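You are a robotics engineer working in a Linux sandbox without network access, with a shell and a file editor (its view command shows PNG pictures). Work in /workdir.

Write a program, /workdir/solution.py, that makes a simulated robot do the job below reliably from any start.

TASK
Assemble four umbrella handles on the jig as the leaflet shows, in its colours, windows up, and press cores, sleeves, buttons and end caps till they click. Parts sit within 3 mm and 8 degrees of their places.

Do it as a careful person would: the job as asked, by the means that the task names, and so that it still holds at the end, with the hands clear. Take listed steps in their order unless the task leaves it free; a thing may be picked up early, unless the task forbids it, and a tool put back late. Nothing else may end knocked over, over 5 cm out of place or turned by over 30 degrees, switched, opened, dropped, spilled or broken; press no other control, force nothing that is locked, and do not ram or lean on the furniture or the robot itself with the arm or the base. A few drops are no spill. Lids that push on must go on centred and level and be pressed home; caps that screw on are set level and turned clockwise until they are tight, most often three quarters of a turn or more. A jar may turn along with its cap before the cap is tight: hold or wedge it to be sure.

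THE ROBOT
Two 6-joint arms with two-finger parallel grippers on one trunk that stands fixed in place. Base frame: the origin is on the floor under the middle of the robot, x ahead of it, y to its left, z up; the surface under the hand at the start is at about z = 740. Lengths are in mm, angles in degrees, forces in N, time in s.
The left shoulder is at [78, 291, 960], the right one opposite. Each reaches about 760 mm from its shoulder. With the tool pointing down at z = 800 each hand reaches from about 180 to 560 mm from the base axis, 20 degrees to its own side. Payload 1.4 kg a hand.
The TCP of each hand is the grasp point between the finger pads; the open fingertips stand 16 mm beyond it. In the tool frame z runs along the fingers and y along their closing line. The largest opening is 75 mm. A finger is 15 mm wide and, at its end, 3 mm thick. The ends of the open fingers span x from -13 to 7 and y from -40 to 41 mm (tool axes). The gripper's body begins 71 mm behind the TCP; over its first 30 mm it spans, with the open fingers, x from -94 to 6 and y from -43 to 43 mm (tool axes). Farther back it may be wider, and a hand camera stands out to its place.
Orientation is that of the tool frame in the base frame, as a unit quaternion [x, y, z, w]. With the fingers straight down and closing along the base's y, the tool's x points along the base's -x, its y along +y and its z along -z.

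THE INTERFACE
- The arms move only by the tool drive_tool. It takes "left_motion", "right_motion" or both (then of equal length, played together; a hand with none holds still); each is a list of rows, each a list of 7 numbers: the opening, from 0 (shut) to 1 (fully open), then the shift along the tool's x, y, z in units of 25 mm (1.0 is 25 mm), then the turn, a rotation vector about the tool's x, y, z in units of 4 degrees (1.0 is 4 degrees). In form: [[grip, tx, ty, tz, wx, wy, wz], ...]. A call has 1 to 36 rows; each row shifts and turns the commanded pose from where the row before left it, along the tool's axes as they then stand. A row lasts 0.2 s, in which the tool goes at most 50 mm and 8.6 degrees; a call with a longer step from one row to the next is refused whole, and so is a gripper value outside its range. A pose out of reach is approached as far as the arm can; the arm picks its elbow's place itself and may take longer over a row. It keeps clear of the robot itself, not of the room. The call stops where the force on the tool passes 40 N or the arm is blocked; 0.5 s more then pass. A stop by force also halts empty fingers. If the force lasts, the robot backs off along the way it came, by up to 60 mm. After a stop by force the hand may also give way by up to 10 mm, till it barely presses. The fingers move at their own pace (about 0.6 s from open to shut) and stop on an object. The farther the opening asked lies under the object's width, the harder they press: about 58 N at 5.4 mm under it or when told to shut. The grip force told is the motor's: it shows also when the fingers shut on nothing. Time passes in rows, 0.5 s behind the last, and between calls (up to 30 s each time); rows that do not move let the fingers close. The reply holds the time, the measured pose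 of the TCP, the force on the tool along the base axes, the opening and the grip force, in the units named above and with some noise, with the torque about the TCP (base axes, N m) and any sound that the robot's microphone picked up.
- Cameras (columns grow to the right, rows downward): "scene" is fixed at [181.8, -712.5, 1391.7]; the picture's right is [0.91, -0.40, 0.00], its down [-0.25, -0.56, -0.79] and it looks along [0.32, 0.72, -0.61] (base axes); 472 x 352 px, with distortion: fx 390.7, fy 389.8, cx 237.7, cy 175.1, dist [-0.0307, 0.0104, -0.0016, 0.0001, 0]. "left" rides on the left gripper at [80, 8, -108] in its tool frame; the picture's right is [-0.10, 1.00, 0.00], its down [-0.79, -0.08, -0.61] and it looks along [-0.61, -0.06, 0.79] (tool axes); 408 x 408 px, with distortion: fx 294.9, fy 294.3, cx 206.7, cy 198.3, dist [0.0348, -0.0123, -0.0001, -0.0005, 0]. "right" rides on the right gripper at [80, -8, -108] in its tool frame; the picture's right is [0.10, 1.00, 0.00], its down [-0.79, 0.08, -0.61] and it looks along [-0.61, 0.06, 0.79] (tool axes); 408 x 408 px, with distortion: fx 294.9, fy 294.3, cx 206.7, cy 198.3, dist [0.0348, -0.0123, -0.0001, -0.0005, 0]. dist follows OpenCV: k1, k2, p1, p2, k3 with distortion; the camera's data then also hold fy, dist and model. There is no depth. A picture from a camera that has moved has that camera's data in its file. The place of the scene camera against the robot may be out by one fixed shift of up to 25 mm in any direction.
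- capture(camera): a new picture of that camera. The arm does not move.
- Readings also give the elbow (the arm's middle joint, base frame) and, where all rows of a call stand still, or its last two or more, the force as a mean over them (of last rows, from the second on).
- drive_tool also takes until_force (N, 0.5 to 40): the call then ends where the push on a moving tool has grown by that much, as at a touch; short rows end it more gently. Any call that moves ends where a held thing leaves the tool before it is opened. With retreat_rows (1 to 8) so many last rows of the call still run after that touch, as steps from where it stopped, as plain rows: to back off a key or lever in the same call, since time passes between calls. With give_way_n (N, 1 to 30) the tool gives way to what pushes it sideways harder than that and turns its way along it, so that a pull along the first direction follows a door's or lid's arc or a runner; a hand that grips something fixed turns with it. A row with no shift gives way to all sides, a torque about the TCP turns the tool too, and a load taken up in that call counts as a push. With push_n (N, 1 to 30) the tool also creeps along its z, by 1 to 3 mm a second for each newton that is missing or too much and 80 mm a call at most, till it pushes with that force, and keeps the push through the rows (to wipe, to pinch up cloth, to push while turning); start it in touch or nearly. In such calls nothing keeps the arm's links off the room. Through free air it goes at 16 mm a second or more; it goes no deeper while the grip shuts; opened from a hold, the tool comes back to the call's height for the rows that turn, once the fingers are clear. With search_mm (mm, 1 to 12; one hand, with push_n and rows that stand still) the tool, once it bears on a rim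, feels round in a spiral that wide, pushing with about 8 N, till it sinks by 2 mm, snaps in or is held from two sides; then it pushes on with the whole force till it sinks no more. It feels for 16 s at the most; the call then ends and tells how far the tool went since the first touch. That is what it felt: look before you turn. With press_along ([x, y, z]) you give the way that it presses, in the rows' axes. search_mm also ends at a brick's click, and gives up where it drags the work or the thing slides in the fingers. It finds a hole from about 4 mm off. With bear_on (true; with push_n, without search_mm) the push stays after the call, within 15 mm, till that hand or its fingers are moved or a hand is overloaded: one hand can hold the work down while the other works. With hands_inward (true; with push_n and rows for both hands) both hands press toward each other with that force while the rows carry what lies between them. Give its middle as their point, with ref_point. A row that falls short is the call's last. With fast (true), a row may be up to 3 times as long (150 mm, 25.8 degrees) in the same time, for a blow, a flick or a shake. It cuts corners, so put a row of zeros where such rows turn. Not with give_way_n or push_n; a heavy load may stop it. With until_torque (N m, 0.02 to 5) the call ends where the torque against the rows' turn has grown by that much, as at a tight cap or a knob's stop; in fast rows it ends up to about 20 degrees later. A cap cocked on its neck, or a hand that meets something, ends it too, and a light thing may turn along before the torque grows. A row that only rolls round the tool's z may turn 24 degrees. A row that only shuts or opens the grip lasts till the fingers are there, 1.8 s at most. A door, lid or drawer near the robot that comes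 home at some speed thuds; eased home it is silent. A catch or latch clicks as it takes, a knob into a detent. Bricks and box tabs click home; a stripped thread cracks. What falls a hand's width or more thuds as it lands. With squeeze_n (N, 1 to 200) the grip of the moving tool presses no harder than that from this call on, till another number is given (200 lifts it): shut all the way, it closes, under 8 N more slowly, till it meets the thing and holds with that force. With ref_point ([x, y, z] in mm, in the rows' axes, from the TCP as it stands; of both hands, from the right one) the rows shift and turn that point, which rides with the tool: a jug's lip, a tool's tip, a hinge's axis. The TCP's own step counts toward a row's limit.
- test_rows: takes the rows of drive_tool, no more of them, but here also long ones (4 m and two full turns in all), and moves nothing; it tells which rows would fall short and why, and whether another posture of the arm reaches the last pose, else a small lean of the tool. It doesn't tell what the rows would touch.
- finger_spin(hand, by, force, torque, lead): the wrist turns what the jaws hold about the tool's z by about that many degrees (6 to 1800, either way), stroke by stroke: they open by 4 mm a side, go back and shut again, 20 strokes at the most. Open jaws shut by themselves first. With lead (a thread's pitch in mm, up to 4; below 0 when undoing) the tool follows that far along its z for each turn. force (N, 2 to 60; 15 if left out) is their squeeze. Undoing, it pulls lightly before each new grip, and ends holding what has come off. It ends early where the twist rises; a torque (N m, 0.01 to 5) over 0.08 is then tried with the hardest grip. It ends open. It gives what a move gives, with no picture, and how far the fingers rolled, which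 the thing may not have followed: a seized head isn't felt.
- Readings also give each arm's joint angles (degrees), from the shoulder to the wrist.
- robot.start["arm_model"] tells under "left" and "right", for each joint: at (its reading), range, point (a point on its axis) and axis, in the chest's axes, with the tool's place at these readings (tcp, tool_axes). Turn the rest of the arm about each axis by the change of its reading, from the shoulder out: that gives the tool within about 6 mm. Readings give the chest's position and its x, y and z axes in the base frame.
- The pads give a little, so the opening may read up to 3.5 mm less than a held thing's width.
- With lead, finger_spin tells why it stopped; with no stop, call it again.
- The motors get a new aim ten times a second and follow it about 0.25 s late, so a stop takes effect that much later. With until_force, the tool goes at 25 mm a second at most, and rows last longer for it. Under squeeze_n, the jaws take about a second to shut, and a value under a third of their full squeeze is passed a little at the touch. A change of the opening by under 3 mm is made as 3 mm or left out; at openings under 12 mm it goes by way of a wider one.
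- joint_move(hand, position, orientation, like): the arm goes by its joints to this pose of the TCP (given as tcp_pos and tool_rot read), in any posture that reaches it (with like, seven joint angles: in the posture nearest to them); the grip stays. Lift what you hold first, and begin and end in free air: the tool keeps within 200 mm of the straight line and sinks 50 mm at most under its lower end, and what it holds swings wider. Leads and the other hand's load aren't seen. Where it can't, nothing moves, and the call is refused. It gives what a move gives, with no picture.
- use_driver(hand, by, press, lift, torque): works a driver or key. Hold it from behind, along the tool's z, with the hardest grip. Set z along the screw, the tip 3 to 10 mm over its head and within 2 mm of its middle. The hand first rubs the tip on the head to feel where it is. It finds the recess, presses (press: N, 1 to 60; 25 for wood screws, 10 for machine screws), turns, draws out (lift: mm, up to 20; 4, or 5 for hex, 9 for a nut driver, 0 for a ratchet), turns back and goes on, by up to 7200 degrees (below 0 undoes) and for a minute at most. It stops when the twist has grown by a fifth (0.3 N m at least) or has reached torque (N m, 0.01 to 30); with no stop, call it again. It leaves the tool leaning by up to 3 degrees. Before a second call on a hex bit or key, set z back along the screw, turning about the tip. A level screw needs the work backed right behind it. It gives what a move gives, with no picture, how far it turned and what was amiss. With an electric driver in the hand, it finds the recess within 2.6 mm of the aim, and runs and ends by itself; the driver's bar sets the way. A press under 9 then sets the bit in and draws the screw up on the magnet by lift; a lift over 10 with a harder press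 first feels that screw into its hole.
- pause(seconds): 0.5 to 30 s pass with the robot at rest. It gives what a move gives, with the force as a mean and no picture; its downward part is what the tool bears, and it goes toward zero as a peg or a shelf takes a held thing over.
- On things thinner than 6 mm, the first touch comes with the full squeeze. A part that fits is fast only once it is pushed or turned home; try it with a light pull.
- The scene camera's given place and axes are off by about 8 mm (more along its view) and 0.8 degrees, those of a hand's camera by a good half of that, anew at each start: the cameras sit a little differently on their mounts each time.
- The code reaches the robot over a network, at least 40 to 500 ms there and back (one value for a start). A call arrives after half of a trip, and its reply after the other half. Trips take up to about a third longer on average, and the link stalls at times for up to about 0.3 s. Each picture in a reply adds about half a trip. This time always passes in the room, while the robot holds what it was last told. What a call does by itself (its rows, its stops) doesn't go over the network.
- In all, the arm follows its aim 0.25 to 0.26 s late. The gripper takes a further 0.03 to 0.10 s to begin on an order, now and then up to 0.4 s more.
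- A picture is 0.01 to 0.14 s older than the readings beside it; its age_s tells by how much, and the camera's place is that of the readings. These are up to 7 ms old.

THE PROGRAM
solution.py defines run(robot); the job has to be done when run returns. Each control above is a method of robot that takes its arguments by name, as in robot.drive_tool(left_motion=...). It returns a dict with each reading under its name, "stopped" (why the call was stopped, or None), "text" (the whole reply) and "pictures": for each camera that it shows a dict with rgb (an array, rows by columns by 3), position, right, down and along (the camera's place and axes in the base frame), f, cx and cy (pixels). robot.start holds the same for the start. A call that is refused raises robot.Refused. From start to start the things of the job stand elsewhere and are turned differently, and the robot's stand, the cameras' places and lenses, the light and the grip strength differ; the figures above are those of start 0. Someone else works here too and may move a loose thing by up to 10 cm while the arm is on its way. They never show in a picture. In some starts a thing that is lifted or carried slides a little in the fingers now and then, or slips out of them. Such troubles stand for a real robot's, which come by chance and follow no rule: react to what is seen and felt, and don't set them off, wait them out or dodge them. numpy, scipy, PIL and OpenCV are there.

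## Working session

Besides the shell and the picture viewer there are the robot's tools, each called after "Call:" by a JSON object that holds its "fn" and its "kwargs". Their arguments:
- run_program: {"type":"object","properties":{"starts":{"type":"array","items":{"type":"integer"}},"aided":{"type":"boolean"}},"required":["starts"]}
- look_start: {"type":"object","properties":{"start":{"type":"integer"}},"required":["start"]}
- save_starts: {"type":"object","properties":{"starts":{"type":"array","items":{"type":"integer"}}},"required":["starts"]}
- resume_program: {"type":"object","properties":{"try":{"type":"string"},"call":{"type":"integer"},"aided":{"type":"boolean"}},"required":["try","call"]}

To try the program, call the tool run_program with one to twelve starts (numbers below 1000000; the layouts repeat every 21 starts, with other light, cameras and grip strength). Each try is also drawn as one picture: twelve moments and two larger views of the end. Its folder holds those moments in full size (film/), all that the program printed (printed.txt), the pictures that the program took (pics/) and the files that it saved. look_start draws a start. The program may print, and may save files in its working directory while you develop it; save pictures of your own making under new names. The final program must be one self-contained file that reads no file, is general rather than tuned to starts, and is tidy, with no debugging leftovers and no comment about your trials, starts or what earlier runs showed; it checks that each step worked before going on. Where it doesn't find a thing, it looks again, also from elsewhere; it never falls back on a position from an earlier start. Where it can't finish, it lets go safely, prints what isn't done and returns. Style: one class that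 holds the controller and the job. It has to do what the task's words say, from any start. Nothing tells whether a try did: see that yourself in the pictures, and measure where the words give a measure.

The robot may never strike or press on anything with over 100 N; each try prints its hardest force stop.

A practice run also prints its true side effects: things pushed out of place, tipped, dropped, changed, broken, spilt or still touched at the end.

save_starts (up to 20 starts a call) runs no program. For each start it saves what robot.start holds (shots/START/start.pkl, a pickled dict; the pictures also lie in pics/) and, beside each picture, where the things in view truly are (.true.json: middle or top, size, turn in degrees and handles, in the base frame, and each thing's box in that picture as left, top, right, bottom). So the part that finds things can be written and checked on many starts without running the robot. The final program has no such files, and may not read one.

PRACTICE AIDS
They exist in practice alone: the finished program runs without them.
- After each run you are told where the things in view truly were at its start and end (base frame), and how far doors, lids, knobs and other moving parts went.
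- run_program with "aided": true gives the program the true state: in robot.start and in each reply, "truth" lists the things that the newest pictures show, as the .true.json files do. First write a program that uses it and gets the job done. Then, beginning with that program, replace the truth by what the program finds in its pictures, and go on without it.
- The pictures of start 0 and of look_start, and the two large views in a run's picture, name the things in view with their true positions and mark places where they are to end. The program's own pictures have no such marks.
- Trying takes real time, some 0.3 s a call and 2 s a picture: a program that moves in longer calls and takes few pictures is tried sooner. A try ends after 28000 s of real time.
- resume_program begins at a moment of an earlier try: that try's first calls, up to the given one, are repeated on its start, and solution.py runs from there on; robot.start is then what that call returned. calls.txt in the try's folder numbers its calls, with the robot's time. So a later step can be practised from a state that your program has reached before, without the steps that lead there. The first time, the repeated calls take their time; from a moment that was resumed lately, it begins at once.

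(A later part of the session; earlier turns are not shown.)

```bash
cd /workdir && cat src/c_models.py; cat dev/ex.py
```

```text
# ---------------------------------------------------------------------------------- the things

TABLE, PEG_HEIGHT, PITCH = 740., 781.8, 80.
PEGS = PITCH * np.array([1.5, .5, -.5, -1.5])
SCREWS = np.array(list(product((-64, -12.82), (-149.54, 149.54), [-33.85])))
SLEEVES = ('black', 'blue', 'pink', 'teal')
BUTTONS = ('red', 'white', 'black', 'yellow')


def finger_shape(gap):
    """The fingers' edges, and the hand as it hides things from its camera, in the tool's frame."""
    edges, solids = [], [block(-94, 7, -48, 48, -100, -64), block(-94, 7, -gap / 2 - 33, gap / 2 + 33, -72, -63.5)]
    for side in (-1, 1):
        def corners(*points):
            return [(x, side * (gap / 2 + y), z) for x, y, z in points]
        edges.append(path(corners((5.85, 2.83, 15.7), (6.05, 7.45, -11.17), (6.2, 17.88, -36.47)), step=2))
        edges.append(line(*corners((5.8, .1, 15.76), (5.8, 1.7, 15.76)), step=.5))
        if gap > 40:
            edges.append(path(corners((4, 0, 15.9), (-5, 0, 15.9), (-17.24, .04, 2.5), (-28.97, .8, -10.6),
                                      (-43.2, 1.8, -26.2))))
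        for cuts in (((16, -5, 2.8), (-11, -29.5, 7.5)), ((-11, -29.5, 7.5), (-56, -78, 28), (-64, -94, 28))):
            points = [(x, y, z) for z, back, thick in cuts for x in (back, 6) for y in (0, thick)]
            solids.append(np.array(corners(*points)))
    return shape(edges, solids)


def jig_shape():
    """The jig: a wall with labels on its top and four pegs on its face, on a plate with four screws."""
    half, thick, top, plate, front = 159.49, 17.33, 13.95, -33.85, -74.15
    collar, shoulder, peg, tip = 8.94, -13.95, 4.88, -24.31
    edges = [line((x, -half, z), (x, half, z), step=7, weight=weight)
             for x, z, weight in ((0, top, .5), (thick, top, .5), (front, plate, .5), (0, plate, .2))]
    edges += [path([(thick, y, top), (0, y, top), (0, y, plate), (front, y, plate)], step=4) for y in (-half, half)]
    edges += [arc(z, 4.28, y, x, count=10, weight=.5)[:, [2, 1, 0, 5, 4, 3, 6, 7]] for x, y, z in SCREWS]
    solids = [block(0, thick, -half, half, plate, top), block(front, thick, -half, half, plate - 8, plate)]
    for y in PEGS:
        edges += [rectangle(3.43, 14.97, y - 13.72, y + 13.72, top), rectangle(5.66, 12.74, y - 4.87, y + 4.87, top),
                  flanks((shoulder, y, 0), (0, y, 0), collar, step=3.3),
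                  flanks((tip, y, 0), (shoulder, y, 0), peg, step=3.3),
                  arc(shoulder, collar, y, count=14, weight=.5), arc(tip, 3.65, y, count=8, weight=.5)]
        solids += [drum(shoulder, 0, collar, y), drum(tip, shoulder, peg, y)]
    return shape(edges, solids)


def core_shape():
    """A core: a drum with a flat and the catch's slot on top, and a stem behind it."""
    front, back, tail, radius, rim, stem = 26.46, -1.96, -26.46, 16.76, 16.37, 5.68
    flat, flat_back, flat_front = 11.81, 2.45, 21.36
    edges = [flanks((back, 0, 0), (front - 1, 0, 0), radius, step=2), flanks((tail, 0, 0), (back, 0, 0), stem, step=2),
             arc(front, rim), arc(back, 16.66), arc(tail, stem, start=-80, end=80, count=7, weight=.6)]
    slot = [rectangle(7.84, 16.07, -12.35, 12.35, flat, step=2, weight=.7),
            rectangle(flat_back, flat_front, -12.64, 12.64, flat, step=2, weight=.4)]
    body = np.minimum(drum(flat_back, flat_front, radius), (np.inf, np.inf, flat))
    solids = [body, drum(back, flat_back, radius), drum(flat_front, front, rim), drum(tail, back, stem)]
    return marked(edges, slot, solids)


def sleeve_shape():
    """A sleeve: a tube with the button's window on top, and a boss for the cap behind it."""
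    front, back, tail, radius, brim, boss = 42., -35.6, -42., 18.85, 19.15, 8.55
    window_back, window_front, half = 17.25, 35.5, 6.8
    angle, sill = np.degrees(np.arcsin(half / radius)), np.sqrt(radius ** 2 - half ** 2)
    edges = [flanks((back + 2, 0, 0), (front - 1, 0, 0), 19.75, step=3.5), arc(front, 19.45),
             arc(back, brim, weight=.6), arc(tail, boss, count=20, weight=.6),
             flanks((tail, 0, 0), (back, 0, 0), boss, weight=.6)]
    window = [arc(x, radius, start=-.7 * angle, end=.7 * angle, count=8) for x in (window_back, window_front)]
    window += [line((window_back + 2, y, sill), (window_front - 2, y, sill), step=1.3) for y in (-half, half)]
    return marked(edges, window, [drum(back, front, brim), drum(tail, back, boss)])


def cap_shape():
    """An end cap: a thick disc."""
    front, back, rim, brim = 6.5, -5.8, 19.8, 19.
    edges = [flanks((back + 1, 0, 0), (front, 0, 0), 20., step=1.5),
             arc(front, rim, count=48), arc(back, brim, count=48)]
    return shape(edges, [np.vstack([drum(front, front, rim), drum(back, back, brim)])])


def ring_shape(radius):
    """A circle on the face of a cap; x points into the cap."""
    return shape([arc(0, radius, count=int(2.5 * radius))], [drum(1, 2, radius / 2)])


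def rounded_square(half, low, high, lower, upper):
    """Corners (y, z) of a square whose lower and upper corners are rounded."""
    corners, bends = [], ((half, high, upper), (half, low, lower), (-half, low, lower), (-half, high, upper))
    for quarter, (y, z, radius) in enumerate(bends):
        centre, angles = np.array([y, z]) - radius * np.sign([y, z]), np.radians(90 * quarter + 30 * np.arange(4))
        corners += list(centre + radius * np.c_[np.sin(angles), np.cos(angles)])
    return np.array(corners + corners[:1])


def catch_shape():
    """A catch: a square ring under a flat head that takes the button."""
    thick, long, wide, under, top, rib = 3.27, 8.63, 6.32, 9.97, 11.34, 12.7
    outer, inner = rounded_square(11.3, -12.86, 11.8, 8.38, 5.94), rounded_square(7.56, -9.58, 8.72, 4.92, 2)
    edges = [path([(x, y, z) for y, z in ring[:-1]], step=2.2, weight=weight)
             for x in (-thick, thick) for ring, weight in ((outer, 1), (inner, .6))]
    edges += [line((-long, y, rib), (long, y, rib), step=1.8) for y in (-wide, wide)]
    edges += [rectangle(-long, long, -wide, wide, under, step=1.8, weight=.7)]
    edges += [line((x, 1.8 - wide, top), (x, wide - 1.8, top), step=1.3, weight=.7) for x in (-long, long)]
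    solids = [np.array([(x, y, z) for x in (-thick, thick) for y, z in (*outer[i:i + 3], *inner[i:i + 3])])
              for i in range(0, 16, 2)]
    return shape(edges, solids + [block(-long, long, -wide, wide, under, top)])


def button_shape():
    """A button: a box with rounded edges."""
    radius = 1.4
    inner = np.array([8.16, 5.58, 4.15]) - radius
    corners, box = block(*np.c_[-inner, inner].ravel()), inner + .8 * radius
    edges = [flanks(a, b, radius, step=1.3)
             for a, b in product(corners, corners) if (a < b).sum() == (a != b).sum() == 1]
    return shape(edges, [block(*np.c_[-box, box].ravel())])


def tray_shape():
    """The holder with two rails; its frame is in the middle of its plate's top."""
    rail = 13.5, 37.7, -113.5, 113.5, 0, 7.8
    edges = [rectangle(-42.2, 42.2, -121.5, 121.5, 0, step=8), block_edges(*rail, step=8)]
    edges += [line((x, -113.5, z), (x, 113.5, z), step=8)
              for x, z in ((-29.4, 0), (-29.4, 12.5), (-24.3, 12.5), (-16.4, 12.5), (-11.6, 12.5), (-11.6, 0))]
    solids = [block(-42.2, 42.2, -121.5, 121.5, -10, 0), block(*rail), block(-29.4, -11.6, -113.5, 113.5, 0, 12.5)]
    return shape(edges, solids)


# ---------------------------------------------------------------------------------- grasps

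FINGER_CUTS = ((16, -5, 2.8), (12, -9, 3.5), (7, -13.5, 4.4), (1, -18.5, 5.4), (-7, -26, 6.8), (-16, -34, 9.5),
               (-26, -43, 13.7), (-38, -57, 18.5), (-54, -78, 23))      # z, x of the finger's back, its thickness
# Points on fingers, body, wrist and camera, in the tool's frame, each with the side that it opens to.
SKIN = np.array([(x, side * y, z, side) for z, back, thick in FINGER_CUTS
                 for x in np.linspace(back, 6.2, 3 if z > 10 else 5) for side in (-1, 1) for y in (0, thick)]
                + list(product((-94, -69, -44, -19, 7), (-46, -23, 0, 23, 46), [-68], [0]))
                + list(product((-94, -44, 7), (-46, 46), [-101], [0]))
                + list(product((-80, -8), (-32, 0, 32), (-135, -175), [0]))
                + [(x, y, z, 0) for x, z in ((62, -86), (96, -112), (112, -136), (35, -112))
                   for y in (-32, -11, 11, 32)], float)
LEANS = np.array([turn('z', yaw) @ turn('y', -pitch) @ turn('x', side) @ DOWN
                  for yaw in range(-120, 121, 10) for pitch in range(-18, 49, 6) for side in range(-36, 37, 9)])
PAD = shift(3.55, 0, -7)        # the tool's place from where its pads meet a round part


def hand_points(gap):
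    """Points on the hand's skin, in the tool's frame; one set for each gap."""
    return SKIN[:, :3] + np.multiply.outer(gap / 2, SKIN[:, 3:] * (0, 1, 0))


def headroom(poses):
    """The greatest height of a table over which camera, gripper and fingertips have room at tool poses."""
    corners = np.array([(100, 0, -116, 1), (-94, 0, -68, 1), (-78, 0, -54, 1), (-5, 0, 16, 1), (6, 0, 16, 1)])
    return (poses[..., 2, :] @ corners.T - (5, 15, 4, -.5, -.5)).min(-1)


def grasp_set(rows, symmetries):
    """Grasps from rows of the tool's pose on the part, the part's width there and a cost."""
    poses, widths, costs = map(np.array, zip(*rows))
    return Record(poses=poses, widths=widths, costs=costs, symmetries=symmetries)


def round_grasps(stations, width, best_pitch, most_pitch):
    """Grasps across a round part, best at the first station; a row ends with whether it can go on the jig so."""
    leans, pitches = range(-180, 180, 10), range(-24, most_pitch + 19, 6)
    for station, lean, pitch, flip in product(stations, leans, pitches, (0, 180)):
        pose = shift(station) @ turn('x', lean) @ turn('z', flip) @ turn('y', -pitch) @ DOWN @ PAD
        cost = ((pitch - best_pitch) / 18) ** 2 + abs(station - stations[0])
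        yield pose, width, cost, abs(lean) <= 30 and pitch <= most_pitch and station <= stations[0] and not flip


def pinch(rotation, point):
    """The tool's pose that puts the middle of the fingertips' lower edge at a point, and no corner below it."""
    slope = np.clip(-rotation[2, 0] / .35, -1, 1)
    position = point - apply(rotation, (.5 + 2.5 * slope, 0, 15 - 1.5 * abs(slope)))
    position[2] = point[2] - apply(rotation, [(-5, 0, 16), (6, 0, 16)])[:, 2].min()
    return shift(*position) @ rotation


def tips_on(tool, point):
    """The pose of a tool, turned as it is, that puts the lowest edge of its fingertips on a point."""
    return frame(tool[:3, :3], point) @ shift(np.clip(100 * tool[2, 0], -5, 5) - .5, 0, -16)


def small_grasps(level, sides):
    """Grasps of a catch or button: across y from above for the jig, and across any of the sides to move it."""
    for pitch in range(0, 36, 5):
        yield pinch(turn('y', -pitch) @ DOWN, np.array([0, 0, level])), sides[0][1], ((pitch - 12) / 15) ** 2, True
    angles, bites, asides = range(-180, 180, 6), (6, 3.5, 1), (0, -3, 3)
    for (base, width), angle, flip, bite, aside in product(sides, angles, (0, 180), bites, asides):
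        pose = base @ turn('z', flip) @ turn('y', -angle) @ DOWN @ shift(aside - .5, 0, bite - 16)
        yield pose, width, (6 - bite) ** 2 / 25 + aside ** 2 / 8, False


def rough_grasps(model, turns):
    """Grasps of a small part with the tool turned so against it, square or not, for tight places."""
    x, y, z = np.moveaxis(apply(inv(turns), np.vstack(model.solids + [model.edges[::3, :3]])), -1, 0)
    for bite, aside in product((6, 4, 2, 0, -3, -6), (0, -3, 3, -6, 6, -9)):
        def between(margin):
            return (z < bite + margin) & (x - aside < 5.5 + margin) & (x - aside > -5.5 - margin - .9 * (bite - z))
        low, high = (side * np.where(between(3), side * y, -20).max(1) for side in (-1, 1))
        share, span = between(-1.5).mean(1), sum(np.where(between(-1.5), side * y, -20).max(1) for side in (-1, 1))
        for row in np.flatnonzero((share > .2) & (span > .75 * (high - low))):
            cost = 5 + 6 * max(0, .55 - share[row]) + aside ** 2 / 20
            yield turns[row] @ shift(aside - .5, (low[row] + high[row]) / 2, bite - 16), high[row] - low[row], cost


# ---------------------------------------------------------------------------------- parts


def grounded(model, rotation):
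    """The pose of a shape that is turned so and stands on z = 0."""
    return shift(z=-apply(rotation, np.vstack(model.solids))[:, 2].min()) @ rotation


def among(thing, things):
    return any(thing is other for other in things)


def underside(thing):
    return apply(thing.pose, np.vstack(thing.kind.shape.solids))[:, 2].min()


def in_handle(thing):
    """Whether a thing is a catch or button that sits in a handle, and not on the table or a holder."""
    return not thing.kind.round and thing.pose[2, 3] > PEG_HEIGHT + 4


def settled(thing):
    """The pose in which a catch or button comes to rest that was let go at a tilt."""
    kind, pose = thing.kind, thing.pose
    ups = [(rest @ symmetry)[2] for rest in kind.rests for symmetry in kind.grasps.symmetries]
    up = max(ups, key=lambda row: row[:3] @ pose[2, :3])
    rotation = pose[:3, :3] @ cv2.Rodrigues(np.cross(up[:3], pose[2, :3]))[0]
    return frame(rotation, (*pose[:2, 3], max(underside(thing), TABLE) + up[3]))


def fallen(pose):
    """Where to look for a part that has dropped from a pose."""
    return shift(z=TABLE + 10 - pose[2, 3]) @ pose


def alike(kind, pose, former):
    """Of the poses in which a part looks the same as in one, the nearest to a former pose."""
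    turns = kind.grasps.symmetries
    if kind.round:
        turns = [np.eye(4)] if kind.keyed or abs(pose[2, 0]) > .7 else [np.eye(4), turn('z', 180)]
    return max((pose @ symmetry for symmetry in turns), key=lambda pose: np.diag(inv(former) @ pose) @ (1, 1, 3, 0))


def part_kind(name, model, grasps, seat, symmetries, rests=(), tilts=(), leaning=(), patch=None, tightness=0., **facts):
    """A kind of part.

    It goes to its `seat` (from the peg's root) along `way`, `nose` first, with so much `play` to the sides and most
    easily a little `aside`.  It is clear of its mate `clear` before the seat, meets it at `entry`, is surely in it at
    `inside`, rides in high by `lift` and is let go at `short`.  It lies turned by one of `rests`, or `leaning` on a
    rail; let go at one of `tilts`, it rights itself.  Its `patch` shows its colour, with an `area` within bounds.
    A `keyed` kind has to be rolled right.  Parts of an `upset` kind may lie flat or the wrong way round.
    The greater its `tightness`, the more it counts that a grasp lets the wrist press hard.
    """
    rows = list(grasps)
    rests, leaning, tilts = ([grounded(model, rotation) for rotation in turns]
                             for turns in ([np.eye(4), *rests], leaning, [np.eye(4), *tilts]))
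    return Record(name=name, shape=model, seat=np.array(seat), rests=rests, leaning=leaning, tilts=tilts,
                  grasps=grasp_set([row[:3] for row in rows], symmetries),
                  fitting=grasp_set([row[:3] for row in rows if row[3]], symmetries),
                  patch=patch or model.solids, middle=patch[0].mean(0) if patch else np.zeros(3),
                  keyed=hasattr(model, 'mark'), upset=False, tightness=tightness, **facts)


def part_kinds():
    """The kinds of parts by their names, in the leaflet's order."""
    same, half = np.eye(4), turn('z', 180)
    pushed = partial(part_kind, way=np.array([1., 0, 0]), round=True, short=0., lift=0., contrast=(1., 1.),
                     play=(1.2, 1.2), tolerance=(2, .5, .5, 2, 1.5, 1.5), symmetries=[same])
    lowered = partial(part_kind, way=np.array([0., 0, -1]), round=False, aside=(0, 0), lift=0.)
    catch_sides = [(same, 22.5), (shift(z=10) @ turn('z', 90), 17.2)]
    button_sides = [(same, 11.2), (turn('z', 90), 16.3), (turn('x', 90), 8.4)]
    kinds = [
        pushed('core', core_shape(), round_grasps([9], 33.2, 25, 42), colours=['black'] * 4, area=(700, 2200),
               seat=(-41.8, 0, 0), nose=26.5, clear=20, entry=9, inside=5.8, aside=(0, .3)),
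        lowered('catch', catch_shape(), small_grasps(-1., catch_sides), colours=['beige'] * 4, area=(90, 750),
                seat=(-29.85, 0, 4.2), nose=13, clear=32, entry=21.3, inside=18.1, short=10.5,
                play=(.75, 2), tolerance=(.4, .9, 1.5, 3, 2, 1.5), contrast=(.7, 2.5),
                symmetries=[same, half], rests=[turn('y', 77), turn('x', 90)],
                tilts=[turn(axis, side * angle) for axis, angle in (('x', 15), ('y', 6)) for side in (-1, 1)]),
        pushed('sleeve', sleeve_shape(), round_grasps([-4], 39.3, 14, 42), colours=SLEEVES, area=(1300, 4300),
               seat=(-55.6, 0, 0), nose=42, clear=62, entry=30.2, inside=27, aside=(0, .8), lift=2.2),
        lowered('button', button_shape(), small_grasps(.3, button_sides), colours=BUTTONS, area=(55, 400),
                seat=(-29.5, 0, 21), nose=4.2, clear=16, entry=4., inside=2.6, short=0.,
                play=(1, 1), tolerance=(.5, .5, 1.2, 3, 3, 1.5), contrast=(.6, 3),
                symmetries=[same, half, turn('x', 180), turn('y', 180)], rests=[turn('x', 90), turn('y', 90)],
                leaning=[turn('x', 40), turn('y', 25), turn('y', 50)],
                tilts=[turn(axis, side * 22) for axis in 'xy' for side in (-1, 1)]),
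        pushed('cap', cap_shape(), round_grasps([-.5, -4.5, 4.5], 40, 30, 54), colours=['white'] * 4, area=(130, 800),
               seat=(-97.8, 0, 0), nose=6.5, clear=20, entry=6.5, inside=4.6, aside=(0, -.6), tightness=.5,
               symmetries=[turn('x', roll) for roll in (-20, -10, 10, 20, *range(-180, 180, 30))],
               patch=[np.vstack([arc(x, 20, start=-52, end=52, count=7)[:, :3] for x in (-4, 6)])])]
    return {kind.name: kind for kind in kinds}


import sys;sys.path.insert(0,'/workdir/dev')
from dv import *
import traceback,resource
def quiet(): sys.stdout=open('out.txt','w',buffering=1)
class Abort(BaseException): pass
class Proxy:
    limit=2300
    def __init__(s,r): s.r=r; s.n=0; s.start=r.start; s.Refused=r.Refused; s.truth=r.start.get('truth') or []; s.t=0; s.seen={}
    def __getattr__(s,k):
        f=getattr(s.r,k)
        def g(**a):
            s.n+=1
            if s.n>s.limit: raise Abort()
            r=f(**a); s.t=r.get('time_s',s.t)
            if k=='capture': s.truth=r.get('truth') or []; s.seen.update({t['name']:t for t in s.truth})
            else:
                ex=[l for l in r['text'].split('\n') if l and not l.startswith(('time_s','left_','right_','chest','truth','right joints allow','left joints allow','stops so far','head pan')) and 'hardest press' not in l]
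                if ex: print('   [%d] REPLY'%s.n,' | '.join(ex)[:200])
            return r
        return g
def pd(P): return '(%.0f %.0f %.0f) yaw %.0f tilt %.0f'%(*P[:3,3],np.degrees(np.arctan2(P[1,0],P[0,0])),np.degrees(np.arccos(np.clip(P[2,2],-1,1))))
def td(t): return '%s %s %s s%.2f'%(t.colour,t.kind.name,pd(t.pose),t.score)
class X(Assembler):
    def __init__(s,robot):
        quiet(); s.last=None; Assembler.__init__(s,Proxy(robot)); pickle.dump(robot.start,open('start.pkl','wb')); s.resumed=False; s.slot=0; s.troubles=(RuntimeError,robot.Refused)
    def save(s,name):
        d={k:v for k,v in s.__dict__.items() if k not in('robot','reply','last','view','troubles')}; d['_n']=s.robot.n
        pickle.dump(d,open('state_%04d.pkl'%s.robot.n,'wb')); print('== %s  call %d t %.0f cpu %.0f MB %d'%(name,s.robot.n,s.robot.t,time.process_time(),resource.getrusage(0).ru_maxrss//1024))
    @classmethod
    def restore(cls,robot,f):
        quiet(); s=cls.__new__(cls); s.last=None; d=load(f); s.robot=Proxy(robot); s.robot.n=d.pop('_n'); s.__dict__.update(d); s.resumed=True; s.troubles=(RuntimeError,robot.Refused)
        K=part_kinds()
        for a in s.arms.values(): a.__dict__.setdefault('owed',np.eye(4))
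        for k in K: s.kinds[k].__dict__.update(K[k].__dict__)
        for t in s.things: t.__dict__.setdefault('berth',0)
        return s
    def keep(s,name,**k):
        v=s.view; a=s.arms[v.hand]
        pickle.dump(dict(tag=name,n=v.n,h=v.hand,gap=v.gap,c=v.command,q=v.joints,truth=s.robot.truth,pose=v.pose,camera=a.camera,jig=s.jig,grip=a.grip if a.held else None,held=a.held and a.held.kind.name,table=a.table.copy(),**k),open('looks.pkl','ab'))
    def near(s,th,r=45):
        T=sorted([t for t in s.robot.truth if t['name'].endswith(th.kind.name)],key=lambda t:norm(t['centre']-th.pose[:3,3]))
        return ' | true %s (%.0f %.0f %.0f) yaw %s tilt %s'%(T[0]['name'],*T[0]['centre'],T[0].get('yaw'),T[0].get('tilt')) if T and norm(T[0]['centre']-th.pose[:3,3])<r else ' | no truth near'
    def off(s,h):
        a=s.arms[h]; o=s.offset(h,s.slot); return '%.1f (%.1f %.1f) r%s'%(o[0],*o[1],np.round(untwist(inv(s.jig)@s.tool(h)@a.grip)[3:],1))
    # ---- logged steps
    def look(s,h):
        s.view=Assembler.look(s,h); s.view.n=s.robot.n; s.keep('look'); return s.view
    def find_all(s):
        if s.resumed: return True
        r=Assembler.find_all(s); print('FIND_ALL',r); return r
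    def clear_jig(s):
        if any(s.in_the_way(t.pose[:3,3]) for t in s.loose('catch')+s.loose('button')): s.save('clear')
        return Assembler.clear_jig(s)
    def fit_part(s,kind,slot):
        if not s.fitted(kind,slot): s.slot=slot; s.kind=kind; s.save('%s %d'%(kind.name,slot))
        return Assembler.fit_part(s,kind,slot)
    def persist(s,step,tries): return Assembler.persist(s,step,min(tries,14))
    def recover(s):
        print('   in',' < '.join(f.name for f in traceback.extract_tb(sys.exc_info()[2])[::-1] if 'prog.py' in f.filename),'call',s.robot.n); Assembler.recover(s)
    def find_jig(s,v):
        r=Assembler.find_jig(s,v); print('   find_jig',v.hand,r,pd(s.jig)); return r
    def take_stock(s,views):
        pickle.dump(dict(calls=[v.n for v in views],errors=s.errors,doubt=s.doubt,arms={h:(a.camera,a.table) for h,a in s.arms.items()}),open('survey_%04d.pkl'%s.robot.n,'wb'))
        Assembler.take_stock(s,views); print('STOCK call',s.robot.n,'fixtures',[('tray '+pd(f.pose)) if len(f.shape.edges) else np.round(f.shape.solids[0].mean(0)).tolist() for f in s.fixtures])
        for t in s.loose(): print('     ',td(t))
    def inspect(s,th):
        t=td(th); n=s.robot.n; r=Assembler.inspect(s,th); print('  inspect[%d+%d] %s -> %s'%(n,s.robot.n-n,t,pd(th.pose)+' s%.2f'%th.score+s.near(th) if r else 'NONE'+s.near(th,130))); return r
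    def feel_floor(s,th,v): z=th.pose[2,3]; Assembler.feel_floor(s,th,v); print('   floor %.2f'%(th.pose[2,3]-z))
    def press_button(s,h,th,slot):
        n=s.robot.n; r=Assembler.press_button(s,h,th,slot); print('  BUTTON[%d]'%n,r,th.slot); return r
    def revisit(s,th,slot): print('  REVISIT',td(th)); Assembler.revisit(s,th,slot)
    def poke(s,h,p):
        r=Assembler.poke(s,h,p); print('   poke',(s.tool(h)-tips_on(s.tool(h),p))[:3,3],s.near(Record(kind=s.kind,pose=shift(*p))),'at',p); return r
    def shift_aside(s,th,slot,direct=None):
        print('  stage? %s direct %s'%(td(th),direct and '%s %.1f'%(direct.hand,direct.cost))); r=Assembler.shift_aside(s,th,slot,direct)
        if r: print('  STAGED',td(th),'call',s.robot.n)
        return r
    def pick(s,th,plan,exact):
        print('  pick[%d] %s cost %.1f w %.1f open %.1f'%(s.robot.n,plan.hand,plan.cost,plan.width,plan.opening),np.round(untwist(plan.grasp@DOWN),1),'tool',np.round(untwist(plan.start@plan.grasp@DOWN)[3:])); Assembler.pick(s,th,plan,exact)
    def mount(s,h,slot):
        print('  mount[%d]'%s.robot.n); th=s.arms[h].held; Assembler.mount(s,h,slot); print('  MOUNTED',th.kind.name,slot,'clicks',s.clicks)
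    def enter(s,h,slot,b):
        r=Assembler.enter(s,h,slot,b); print('  entered[%d]'%s.robot.n,r); return r
    def settle(s,h,*a,**k):
        n=s.robot.n; r=Assembler.settle(s,h,*a,**k); print('   settle %.2f in %d'%(r,s.robot.n-n),untwist(inv(s.tool(h)@(a[2] if len(a)>2 else np.eye(4)))@a[0]) if r>2 else ''); return r
    def press(s,h,d):
        p=s.tool(h)[:3,3]; r=Assembler.press(s,h,d); print('  press[%d]'%s.robot.n,r,'of %.1f'%norm(s.strongest(h,s.arms[h].joints,d,0)),s.tool(h)[:3,3]-p); return r
    def slide(s,h,slot,goal):
        o=s.off(h); r=Assembler.slide(s,h,slot,goal); print('   slide',o,'->',s.off(h)); return r
    def nudge(s,h,*a): Assembler.nudge(s,h,*a); print('   nudge',a[1:],s.off(h) if s.arms[h].held else '')
    def note_touch(s,h,e): print('   touch %.2f'%e); Assembler.note_touch(s,h,e)
    def locate(s,th,v):
        P=th.pose; q=Assembler.locate(s,th,v); print('   locate[%d] %s %s'%(v.n,th.kind.name,q if th.pose is not P or not q else 'hidden'),untwist(inv(P)@th.pose),s.near(th)); s.keep('loc',kind=th.kind.name,thing=th.pose); return q
    def check_grip(s,v):
        a=s.arms[v.hand]; P=a.first_grip; q=a.grip_quality; Assembler.check_grip(s,v); print('   grip[%d] gap %.1f Q %.2f'%(v.n,a.gap,2*a.grip_quality-q),untwist(inv(P)@a.grip),'' if P is a.first_grip else 'SLID'); s.keep('grip')
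    def check_roll(s,a,v):
        P=a.grip; Assembler.check_roll(a,v)
        if P is not a.grip: print('   ROLL',untwist(inv(P)@a.grip)[3])
    def sight_jig(s,v,b=None):
        P=inv(v.pose)@s.jig; s.last=None; r=Assembler.sight_jig(s,v,b); print('   jig[%d]'%v.n,r,untwist(inv(P)@inv(v.pose)@s.jig)); s.keep('jig'); return r
    def check_catch(s,h,th,slot):
        try: return Assembler.check_catch(s,h,th,slot)
        finally: print('  catch check[%d]'%s.robot.n,s.near(Record(kind=th.kind,pose=s.seat(th.kind,slot))))
def go(robot,resume=None,cls=X):
    s=cls.restore(robot,resume) if resume else cls(robot)
    try: s.assemble(); s.save('end')
    except Abort: print('ABORT')
    except Exception: traceback.print_exc(file=sys.stdout)
    for h,a in s.arms.items(): print('drag',h,a.drag.ravel())
```

```bash
cd /workdir && cat src/d_job.py | sed -n 1,357p
```

```text
# ---------------------------------------------------------------------------------- the robot

HANDS = ('left', 'right')
ROW_UNIT, ROW_GRAIN = np.repeat([[25, 4], [.1, .01]], 3, axis=1)    # of a row's shift in mm and its turn in degrees
FEELING = .1                                                # the pace of a move that may end in a touch
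MOST_FORCE = 42.                                            # N
MOST_LAG = 27.5                                             # if a joint trails by more, the arm counts as blocked

# The soft joints, from the shoulder to the wrist.
STIFFNESS = np.array([80., 80, 80, 10, 10, 10])             # N m per radian
FRICTION = np.array([.38, .62, .2, .65, .67, .56])          # degrees by which a joint trails its command
LEVER_FRICTION = np.array([0, .0011, .0009, .0022, 0, 0])   # more for each mm that the tool stands out from it
BEND_FRICTION = np.array([0, .008, .0045, 0, 0, 0])         # and for each degree that it is bent
EASE = np.array([.13, .22, .18, .29, .29, .27])             # so much less lag is left after a small step
KICK = np.array([.1, .4, .3, .5, .5, .5])                   # the brief extra lead that frees a joint
SCATTER = np.array([.08, .16, .2, .15, .1, .1])             # by how much a small step misses
SLACK = np.array([.14, .07, .1, .15, .15, .15])             # the play that no calibration foretells
SLACK_TRAVEL = np.array([.8, 8, 8, 8, 4, 4])                # the travel that renews it
FLEX = np.array([.3, .1, .07, .08, .15, .13])               # the share of a small lag that the motors don't read
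SMALL_LAGS = np.array([[-.46, -1.54, -1.32, -.94, -.66, -.6], [.46, 1.43, .72, .72, .77, .66]])
LAG_AT_EASE = {'left': (-.03, -.1, -.22, 0, .01, .08), 'right': (0, -.4, .02, -.02, .1, .11)}

# The errors that are estimated: for each arm those of its joints' zeros, their play, its base and its tool;
# then that of the jig's place.
OFFSET, PLAY, BASE, TOOL = (slice(6 * i, 6 * i + 6) for i in range(4))
JIG = slice(48, 54)
USUAL_ERRORS = np.r_[0, .3, .3, 0, 0, 0, np.zeros(6), 2.8, 0, -.7, 0, -.53, 0, 0, 0, -2, 0, -.1, 0]

# The workplace.
SAFE_HEIGHT = 826.                                          # over the jig, the holders and the parts
TABLE_SIDE = 603.                                           # how far to the left of the jig the room's wall stands
TRUNK_EDGE = np.array([161., 834])                          # x and z of the upper front edge of the robot's stand
SEARCH_MIDDLE = shift(500, 70, PEG_HEIGHT)                  # round which the jig is looked for
PLATE = plain([block(-74, 0, -160, 160, -42, -33.8)])       # the jig's plate, in the jig's frame
CELLS = np.array([[(x, y, TABLE + 5) for y in range(-560, 740, 3)] for x in range(170, 725, 3)])

# Poses of the tool: at rest and for pictures of the whole table (as `around` takes them), and for close looks.
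PARKED = 260, 25, 950
SWEEP = ((260, -35, 930, -12, -45), (230, -28, 930, -12, 0), (230, 15, 930, -12, 0), (230, 45, 930, -12, 0),
         (370, 33, 940, 0, 0), (470, 26, 950, 18, 0), (470, 4, 950, 18, 0), (370, 8, 940, 0, 0), (370, -22, 940, 0, 0),
         (470, -18, 950, 18, 0), (435, -20, 885, 0, 90), (330, 0, 930, 0, 0), (300, 25, 930, 0, -45))
OUTLOOKS = [turn('z', yaw) @ turn('y', -pitch) @ DOWN @ turn('z', roll)
            for yaw in range(-90, 91, 15) for pitch in range(-25, 46, 10) for roll in range(-90, 91, 45)]
ASIDES = np.array(list(product(np.arange(-4, 4.1, .25), repeat=2)))     # where a part may go in, from its seat


def base_of(hand):
    return shift(60, 300 if hand == 'left' else -300, 920)


def around(hand, radius, bearing, height, pitch=0., roll=0.):
    """A tool pose by its distance from the arm's base, its bearing toward the arm's own side and its lean outward."""
    pose = shift(60, -300, height) @ turn('z', -bearing) @ shift(radius) @ turn('y', -pitch) @ DOWN @ turn('z', -roll)
    return pose * MIRROR[hand]


def flex(lag):
    """How far the links trail the motors' readings when those trail their commands by so much."""
    return (FLEX - .04) * np.clip(lag, *SMALL_LAGS) + .04 * lag


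def sag(joints):
    """How far the weight of the arm bends its shoulder and wrist beyond what the motors read."""
    return np.sin(np.radians(np.cumsum(joints * (0, 1, 1, 1, 0, 0), -1))) * (0, .48, 0, .75, 0, 0)


class Assembler:
    """The controller of both arms, and the job."""

    def __init__(self, robot):
        self.robot = robot
        self.troubles = RuntimeError, ValueError, LookupError, cv2.error, robot.Refused
        self.chance = np.random.default_rng(0)          # varies views and places from one go to the next
        self.clicks = self.sweeps = 0                   # how many were heard, and made
        self.errors, self.doubt = self.first_guess()
        self.sightings = []                             # of the jig, till the arms are calibrated
        self.kinds = part_kinds()
        self.work = jig_shape()                         # the jig with what is on it
        self.things, self.fixtures = [], []             # the parts; the holders and what else stands about
        self.bare = self.top = self.wood = None         # the table's free cells, its outline, the holders' cells
        self.blanks, self.failures = [], []             # finds and grasps that came to nothing
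        self.arms = {hand: Record(span=slice(24 * index, 24 * index + 24), opening=75., drag=np.zeros((2, 6)),
                                  table=np.float32([5.14, .08, .21]), held=None, grip=None, adrift=True, owed=np.eye(4))
                     for index, hand in enumerate(HANDS)}
        self.read(robot.start)
        for hand, arm in self.arms.items():
            arm.command = arm.anchor = arm.home = arm.joints
            arm.mount = inv(forward(hand, arm.joints)[0]) @ self.camera_reading(robot.start['pictures'][hand])
            arm.camera = arm.mount

    # ------------------------------------------------------------------------------ where the hands truly are

    @staticmethod
    def first_guess():
        """The errors before any picture, and their covariance; an arm's turn its tool more than they shift it."""
        sizes = np.r_[.45, .25, .55, 2.8, 1.5, 2.4, SLACK, 1, 1, 1.8, .18, .25, .01, .4, .25, 1.5, .12, .12, .3]
        doubts = []
        for hand in HANDS:
            pose, jacobian = forward(hand, np.array([0., 35, 86, 59, 90, 0]))
            mix = np.eye(24)
            mix[12:15, OFFSET] = -pose[:3, :3] @ jacobian[:3]
            doubts.append(mix @ np.diag(sizes ** 2) @ mix.T)
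        return np.r_[USUAL_ERRORS, USUAL_ERRORS, np.zeros(6)], block_diag(*doubts, spread([50, 80, .5], [.05, .05, 8]))

    def tool(self, hand, sensitivity=False):
        """The tool's true pose, as far as it is known; also its twist for each of the arm's errors, if asked."""
        arm = self.arms[hand]
        errors = self.errors[arm.span]
        links = self.links(hand) + errors[OFFSET] + errors[PLAY] * self.kept(hand) + sag(arm.joints)
        pose, jacobian = forward(hand, links)
        pose = base_of(hand) @ twist(errors[BASE]) @ inv(base_of(hand)) @ pose @ twist(errors[TOOL])
        if sensitivity:
            return pose, np.c_[jacobian, jacobian, adjoint(inv(pose) @ base_of(hand)), np.eye(6)]
        return pose

    def angles(self, hand, poses):
        """The angles that the motors would read, but for their flex, at true tool poses; and the room to the limits."""
        errors = self.errors[self.arms[hand].span]
        base = base_of(hand) @ twist(errors[BASE]) @ inv(base_of(hand))
        links, room = inverse(hand, inv(base) @ poses @ inv(twist(errors[TOOL])))
        return links - errors[OFFSET] - errors[PLAY] * self.kept(hand) - sag(links), room

    @property
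    def jig(self):
        return SEARCH_MIDDLE @ twist(self.errors[JIG])

    def kept(self, hand):
        """The share of each joint's play that is still as it was at the hand's last picture."""
        arm = self.arms[hand]
        return np.exp(-np.maximum(np.abs(arm.joints - arm.anchor) - .08, 0) / SLACK_TRAVEL)

    def note_joints(self, hand, joints):
        """Brings what is known of an arm's play up to the joint angles of a picture."""
        arm, keep = self.arms[hand], np.ones(len(self.errors))
        arm.joints = joints
        keep[arm.span][PLAY] = self.kept(hand)
        fresh = np.zeros(len(self.errors))
        fresh[arm.span][PLAY] = SLACK ** 2
        self.errors *= keep
        self.doubt = self.doubt * np.outer(keep, keep) + np.diag(fresh * (1 - keep ** 2))
        arm.anchor = joints

    def listen(self, reply):
        """Counts the click in a reply, if there is one."""
        self.clicks += 'snap' in str(reply.get('heard'))
        return reply

    def read(self, reply):
        """Takes in the readings of a reply."""
        for hand, arm in self.arms.items():
            joints = np.delete(reply[hand + '_joint angles'], 2)
            pose, jacobian = forward(hand, joints)
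            miss = apply(inv(pose), reply[hand + '_tcp_pos'])
            arm.joints = joints + jacobian[:3].T @ np.linalg.solve(jacobian[:3] @ jacobian[:3].T + 2 * np.eye(3), miss)
            arm.gap = reply[hand + '_finger_gap']
        return self.listen(reply)

    # ------------------------------------------------------------------------------ looking

    @staticmethod
    def camera_reading(picture):
        axes = np.c_[picture['right'], picture['down'], picture['along']]
        return frame(Rotation.from_matrix(axes).as_matrix(), picture['position'])

    def look(self, hand):
        """A new picture from a hand's camera, with what is needed to place it later."""
        arm = self.arms[hand]
        picture = self.listen(self.robot.capture(camera=hand))['pictures'][hand]
        self.note_joints(hand, inverse(hand, self.camera_reading(picture) @ inv(arm.mount))[0])
        view = prepare(picture, arm.table)
        view.hand, view.joints, view.command, view.gap = hand, arm.joints, arm.command, arm.gap
        self.place_view(view)
        return view

    def place_view(self, view):
        """Works out where a picture was taken from, and what the hand hides in it."""
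        arm = self.arms[view.hand]
        now = arm.joints, arm.command
        arm.joints, arm.command = view.joints, view.command
        tool, view.sensitivity = self.tool(view.hand, True)
        arm.joints, arm.command = now
        view.pose = tool @ arm.camera
        fingers = combine([(inv(arm.camera), finger_shape(view.gap))])
        view.blockers, view.free = fingers.planes, ~cover(view, fingers.solids, 3)

    def calibrate_camera(self, hand, views):
        """Finds where the camera sits on its hand from the fingers in its pictures."""
        arm, fingers = self.arms[hand], finger_shape(views[0].gap)
        nominal = inv(arm.mount)
        doubt = adjoint(arm.mount) @ spread([3, 3, 5.5], .35) @ adjoint(arm.mount).T
        views = [sharpen(prepare(view.lens, arm.table)) for view in views]
        pose = max((fit(view, fingers, nominal, doubt * 3, reach=24, start=shift(z=depth) @ nominal)
                    for view in views[:3] for depth in (-9, -3, 3, 9)), key=lambda result: result.support).pose
        for _ in range(2):
            results = [fit(view, fingers, pose, spread(3, 1), widths=(1.4, 1)) for view in views]
            information = sum(result.information for result in results) * 4 / len(views)
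            pull = sum(result.information @ untwist(inv(pose) @ result.pose) for result in results) * 4 / len(views)
            pull += inv(doubt) @ untwist(inv(pose) @ nominal)
            pose = pose @ twist(np.linalg.solve(information + inv(doubt), pull))
        arm.camera = inv(pose)

    def balance_colours(self, hand, views):
        """Takes the commonest pale yellow on the table's plane for the table's tone in this camera."""
        grid, tones = np.array(list(product(range(230, 640, 12), range(-450, 560, 12), [TABLE]))), []
        for view in views:
            points = apply(inv(view.pose), grid)
            pixels = project(view.lens, points)
            seen = (points[:, 2] > 50) & (pixels > 0).all(1) & (pixels < view.rgb.shape[0]).all(1)
            tones.append(sample(view.tone, pixels[None])[0][seen])
        tones = np.vstack(tones)
        tones = tones[(tones[:, 0] > -.4) & (norm(tones[:, 1:], axis=1) < .15)]
        middle = np.median(tones, axis=0)
        for _ in range(4):
            middle = np.median(tones[norm(tones[:, 1:] - middle[1:], axis=1) < .05], axis=0)
        self.arms[hand].table += middle
        for view in views:
            vars(view).update(vars(prepare(view.lens, self.arms[hand].table)))
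            self.place_view(view)

    def find_jig(self, view):
        """Looks for the jig by the coloured labels on its wall; tells whether it was found."""
        self.note_joints(view.hand, view.joints)
        self.place_view(view)
        pose, slopes = self.expect_jig(view)
        doubt = slopes @ self.doubt @ slopes.T + spread(.5, .2)
        marks = []
        for y, colour, area in zip(PEGS, ('red', 'blue', 'pink', 'teal'), (60, 200, 200, 200)):
            for blob in blobs(view, patches(view, colour)[0], PEG_HEIGHT + 14, .3 * area, 2 * area):
                if np.abs(blob.place - apply(self.jig, (0, y, 0))).max() < 170:
                    marks.append(((9.2, y, 14), blob.pixel, blob.place))
        pairs = [(a, b) for a, b in product(marks, marks)
                 if a[0][1] > b[0][1] and norm((a[2] - b[2]) / (a[0][1] - b[0][1]) - (0, 1, 0)) < .4]
        pairs.sort(key=lambda pair: pair[1][0][1] - pair[0][0][1])
        best, sharp = None, sharpen(view)
        for group in pairs[:8] + [(mark,) for mark in marks[:6]]:
            points, pixels = (np.array([mark[i] for mark in group]) for i in (0, 1))
            for roll in (0, -4, 4):
                start = pin(view, pose @ turn('x', roll), doubt, points, pixels)
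                result = fit(sharp, self.work, pose, 2 * doubt, reach=5, widths=(5, 4, 3, 2, 1.4, 1, 1), start=start)
                if result.support > 80 and (best is None or result.quality > best.quality):
                    best = result
            if best and best.quality > .72:
                break
        if best is None or best.quality < .58:
            return False
        self.learn(view, best)
        return True

    def expect_jig(self, view):
        """Where the jig should be in a view, and how that depends on the errors."""
        pose = inv(view.pose) @ self.jig
        slopes = np.zeros((6, len(self.errors)))
        slopes[:, self.arms[view.hand].span] = -adjoint(inv(self.arms[view.hand].camera @ pose)) @ view.sensitivity
        slopes[:, JIG] = np.eye(6)
        return pose, slopes

    def learn(self, view, result):
        """Corrects the errors by a fit of the jig; a surprise is put down to the joints' play."""
        noise = inv(result.information + 1e-4 * np.eye(6)) + spread(.1, .03)
        if self.sightings is not None:
            self.sightings.append((view, result.pose, noise))
            self.solve_errors()
        else:
            pose, slopes = self.expect_jig(view)
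            miss, play = untwist(inv(pose) @ result.pose), np.zeros(len(self.errors))
            play[self.arms[view.hand].span][PLAY] = SLACK ** 2
            surprise = miss @ inv(slopes @ self.doubt @ slopes.T + noise) @ miss
            self.doubt += np.diag(play) * np.clip(surprise / 12 - 1, 0, 4)
            gain = self.doubt @ slopes.T @ inv(slopes @ self.doubt @ slopes.T + noise)
            self.errors = self.errors + gain @ miss
            self.doubt = self.doubt - gain @ slopes @ self.doubt
            self.doubt = (self.doubt + self.doubt.T) / 2
        self.place_view(view)

    def solve_errors(self):
        """Works the errors out anew from all the sightings of the jig so far, with little weight on odd ones."""
        usual, doubt = self.first_guess()
        for stage in range(5):
            information = inv(doubt)
            pull = information @ (usual - self.errors)
            for view, seen, noise in self.sightings:
                self.place_view(view)
                pose, slopes = self.expect_jig(view)
                miss, play = untwist(inv(pose) @ seen), slopes[:, self.arms[view.hand].span][:, PLAY]
                weight = inv(noise + play @ np.diag(SLACK ** 2) @ play.T)
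                weight /= 1 + (stage > 1) * miss @ weight @ miss / 24
                play[:] = 0
                information = information + slopes.T @ weight @ slopes
                pull = pull + slopes.T @ weight @ miss
            self.doubt = inv(information)
            self.errors = self.errors + self.doubt @ pull

    def sight_jig(self, view, blockers=None):
        """Measures the jig in a view and learns from it; tells whether that worked."""
        pose, slopes = self.expect_jig(view)
        doubt = slopes @ self.doubt @ slopes.T * 3 + spread(.3, .1)
        edges = visible(view, pose, self.work, blockers)[0]
        if len(edges) < 60:
            return False
        jacobian = outline(view, pose, edges)[2]
        reach = min(40., 1.5 * np.sqrt(np.percentile(np.einsum('ij,jk,ik->i', jacobian, doubt, jacobian), 80)))
        widths, least = ((5, 4, 3, 2, 1.4, 1), .55) if reach > 12 else ((2.5, 2, 1.4, 1), .4)
        result = fit(sharpen(view), self.work, pose, doubt, blockers, reach, widths)
        if result.quality < least:
            return False
        self.learn(view, result)
        return True

    # ------------------------------------------------------------------------------ motors

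    def rows(self, hand, commands):
        """The rows of drive_tool that take an arm's command through (joint angles, pace) pairs.

        The robot rounds each row, so the next one makes up for what is then still owed.
        """
        arm, rows = self.arms[hand], []
        for goal, pace in commands:
            for count in range(1, 200):
                poses = [forward(hand, q)[0] for q in np.linspace(arm.command, goal, count + 1)]
                steps = np.array([untwist(inv(a) @ b) for a, b in zip(poses, poses[1:])])
                if norm((steps / ROW_UNIT).reshape(-1, 3), axis=1).max() < 1.95 * pace:
                    break
            for step in steps:
                wanted = arm.owed @ twist(step)
                rounded = np.round(untwist(wanted) / ROW_GRAIN) * ROW_GRAIN
                arm.owed = inv(twist(rounded)) @ wanted
                rows.append([arm.opening / 75, *(rounded / ROW_UNIT).tolist()])
            arm.command = np.array(goal)
        return rows

    def drive(self, commands, rest=0):
        """Plays joint commands, given for each hand that moves; tells why it stopped, if it did."""
        rows = {hand: self.rows(hand, goals) for hand, goals in commands.items()}
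        count = max(map(len, rows.values())) + rest
        for hand in rows:
            rows[hand] += [[self.arms[hand].opening / 75] + [0.] * 6] * (count - len(rows[hand]))
        for first in range(0, count, 36):
            motions = {hand + '_motion': rows[hand][first:first + 36] for hand in rows}
            reply = self.read(self.robot.drive_tool(**motions))
            if reply['stopped'] or 'out of reach' in reply['text']:
                return self.note_stop(reply)
        return None

    def note_stop(self, reply):
        """A stop leaves both arms commanded to about where they are; gives its reason."""
        for arm in self.arms.values():
            arm.command, arm.adrift = arm.joints.copy(), True
        return reply['stopped'] or 'out of reach'

    def take_command(self, hand, joints):
        """Goes to joint angles in free air, which also makes them the known command."""
        arm, pose = self.arms[hand], forward(hand, joints)[0]
        position, quaternion = pose[:3, 3].tolist(), Rotation.from_matrix(pose[:3, :3]).as_quat().tolist()
        reply = self.read(self.robot.joint_move(hand=hand, position=position, orientation=quaternion))
        arm.command, arm.adrift = np.array(joints), False
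        if reply['stopped']:
            self.note_stop(reply)
```

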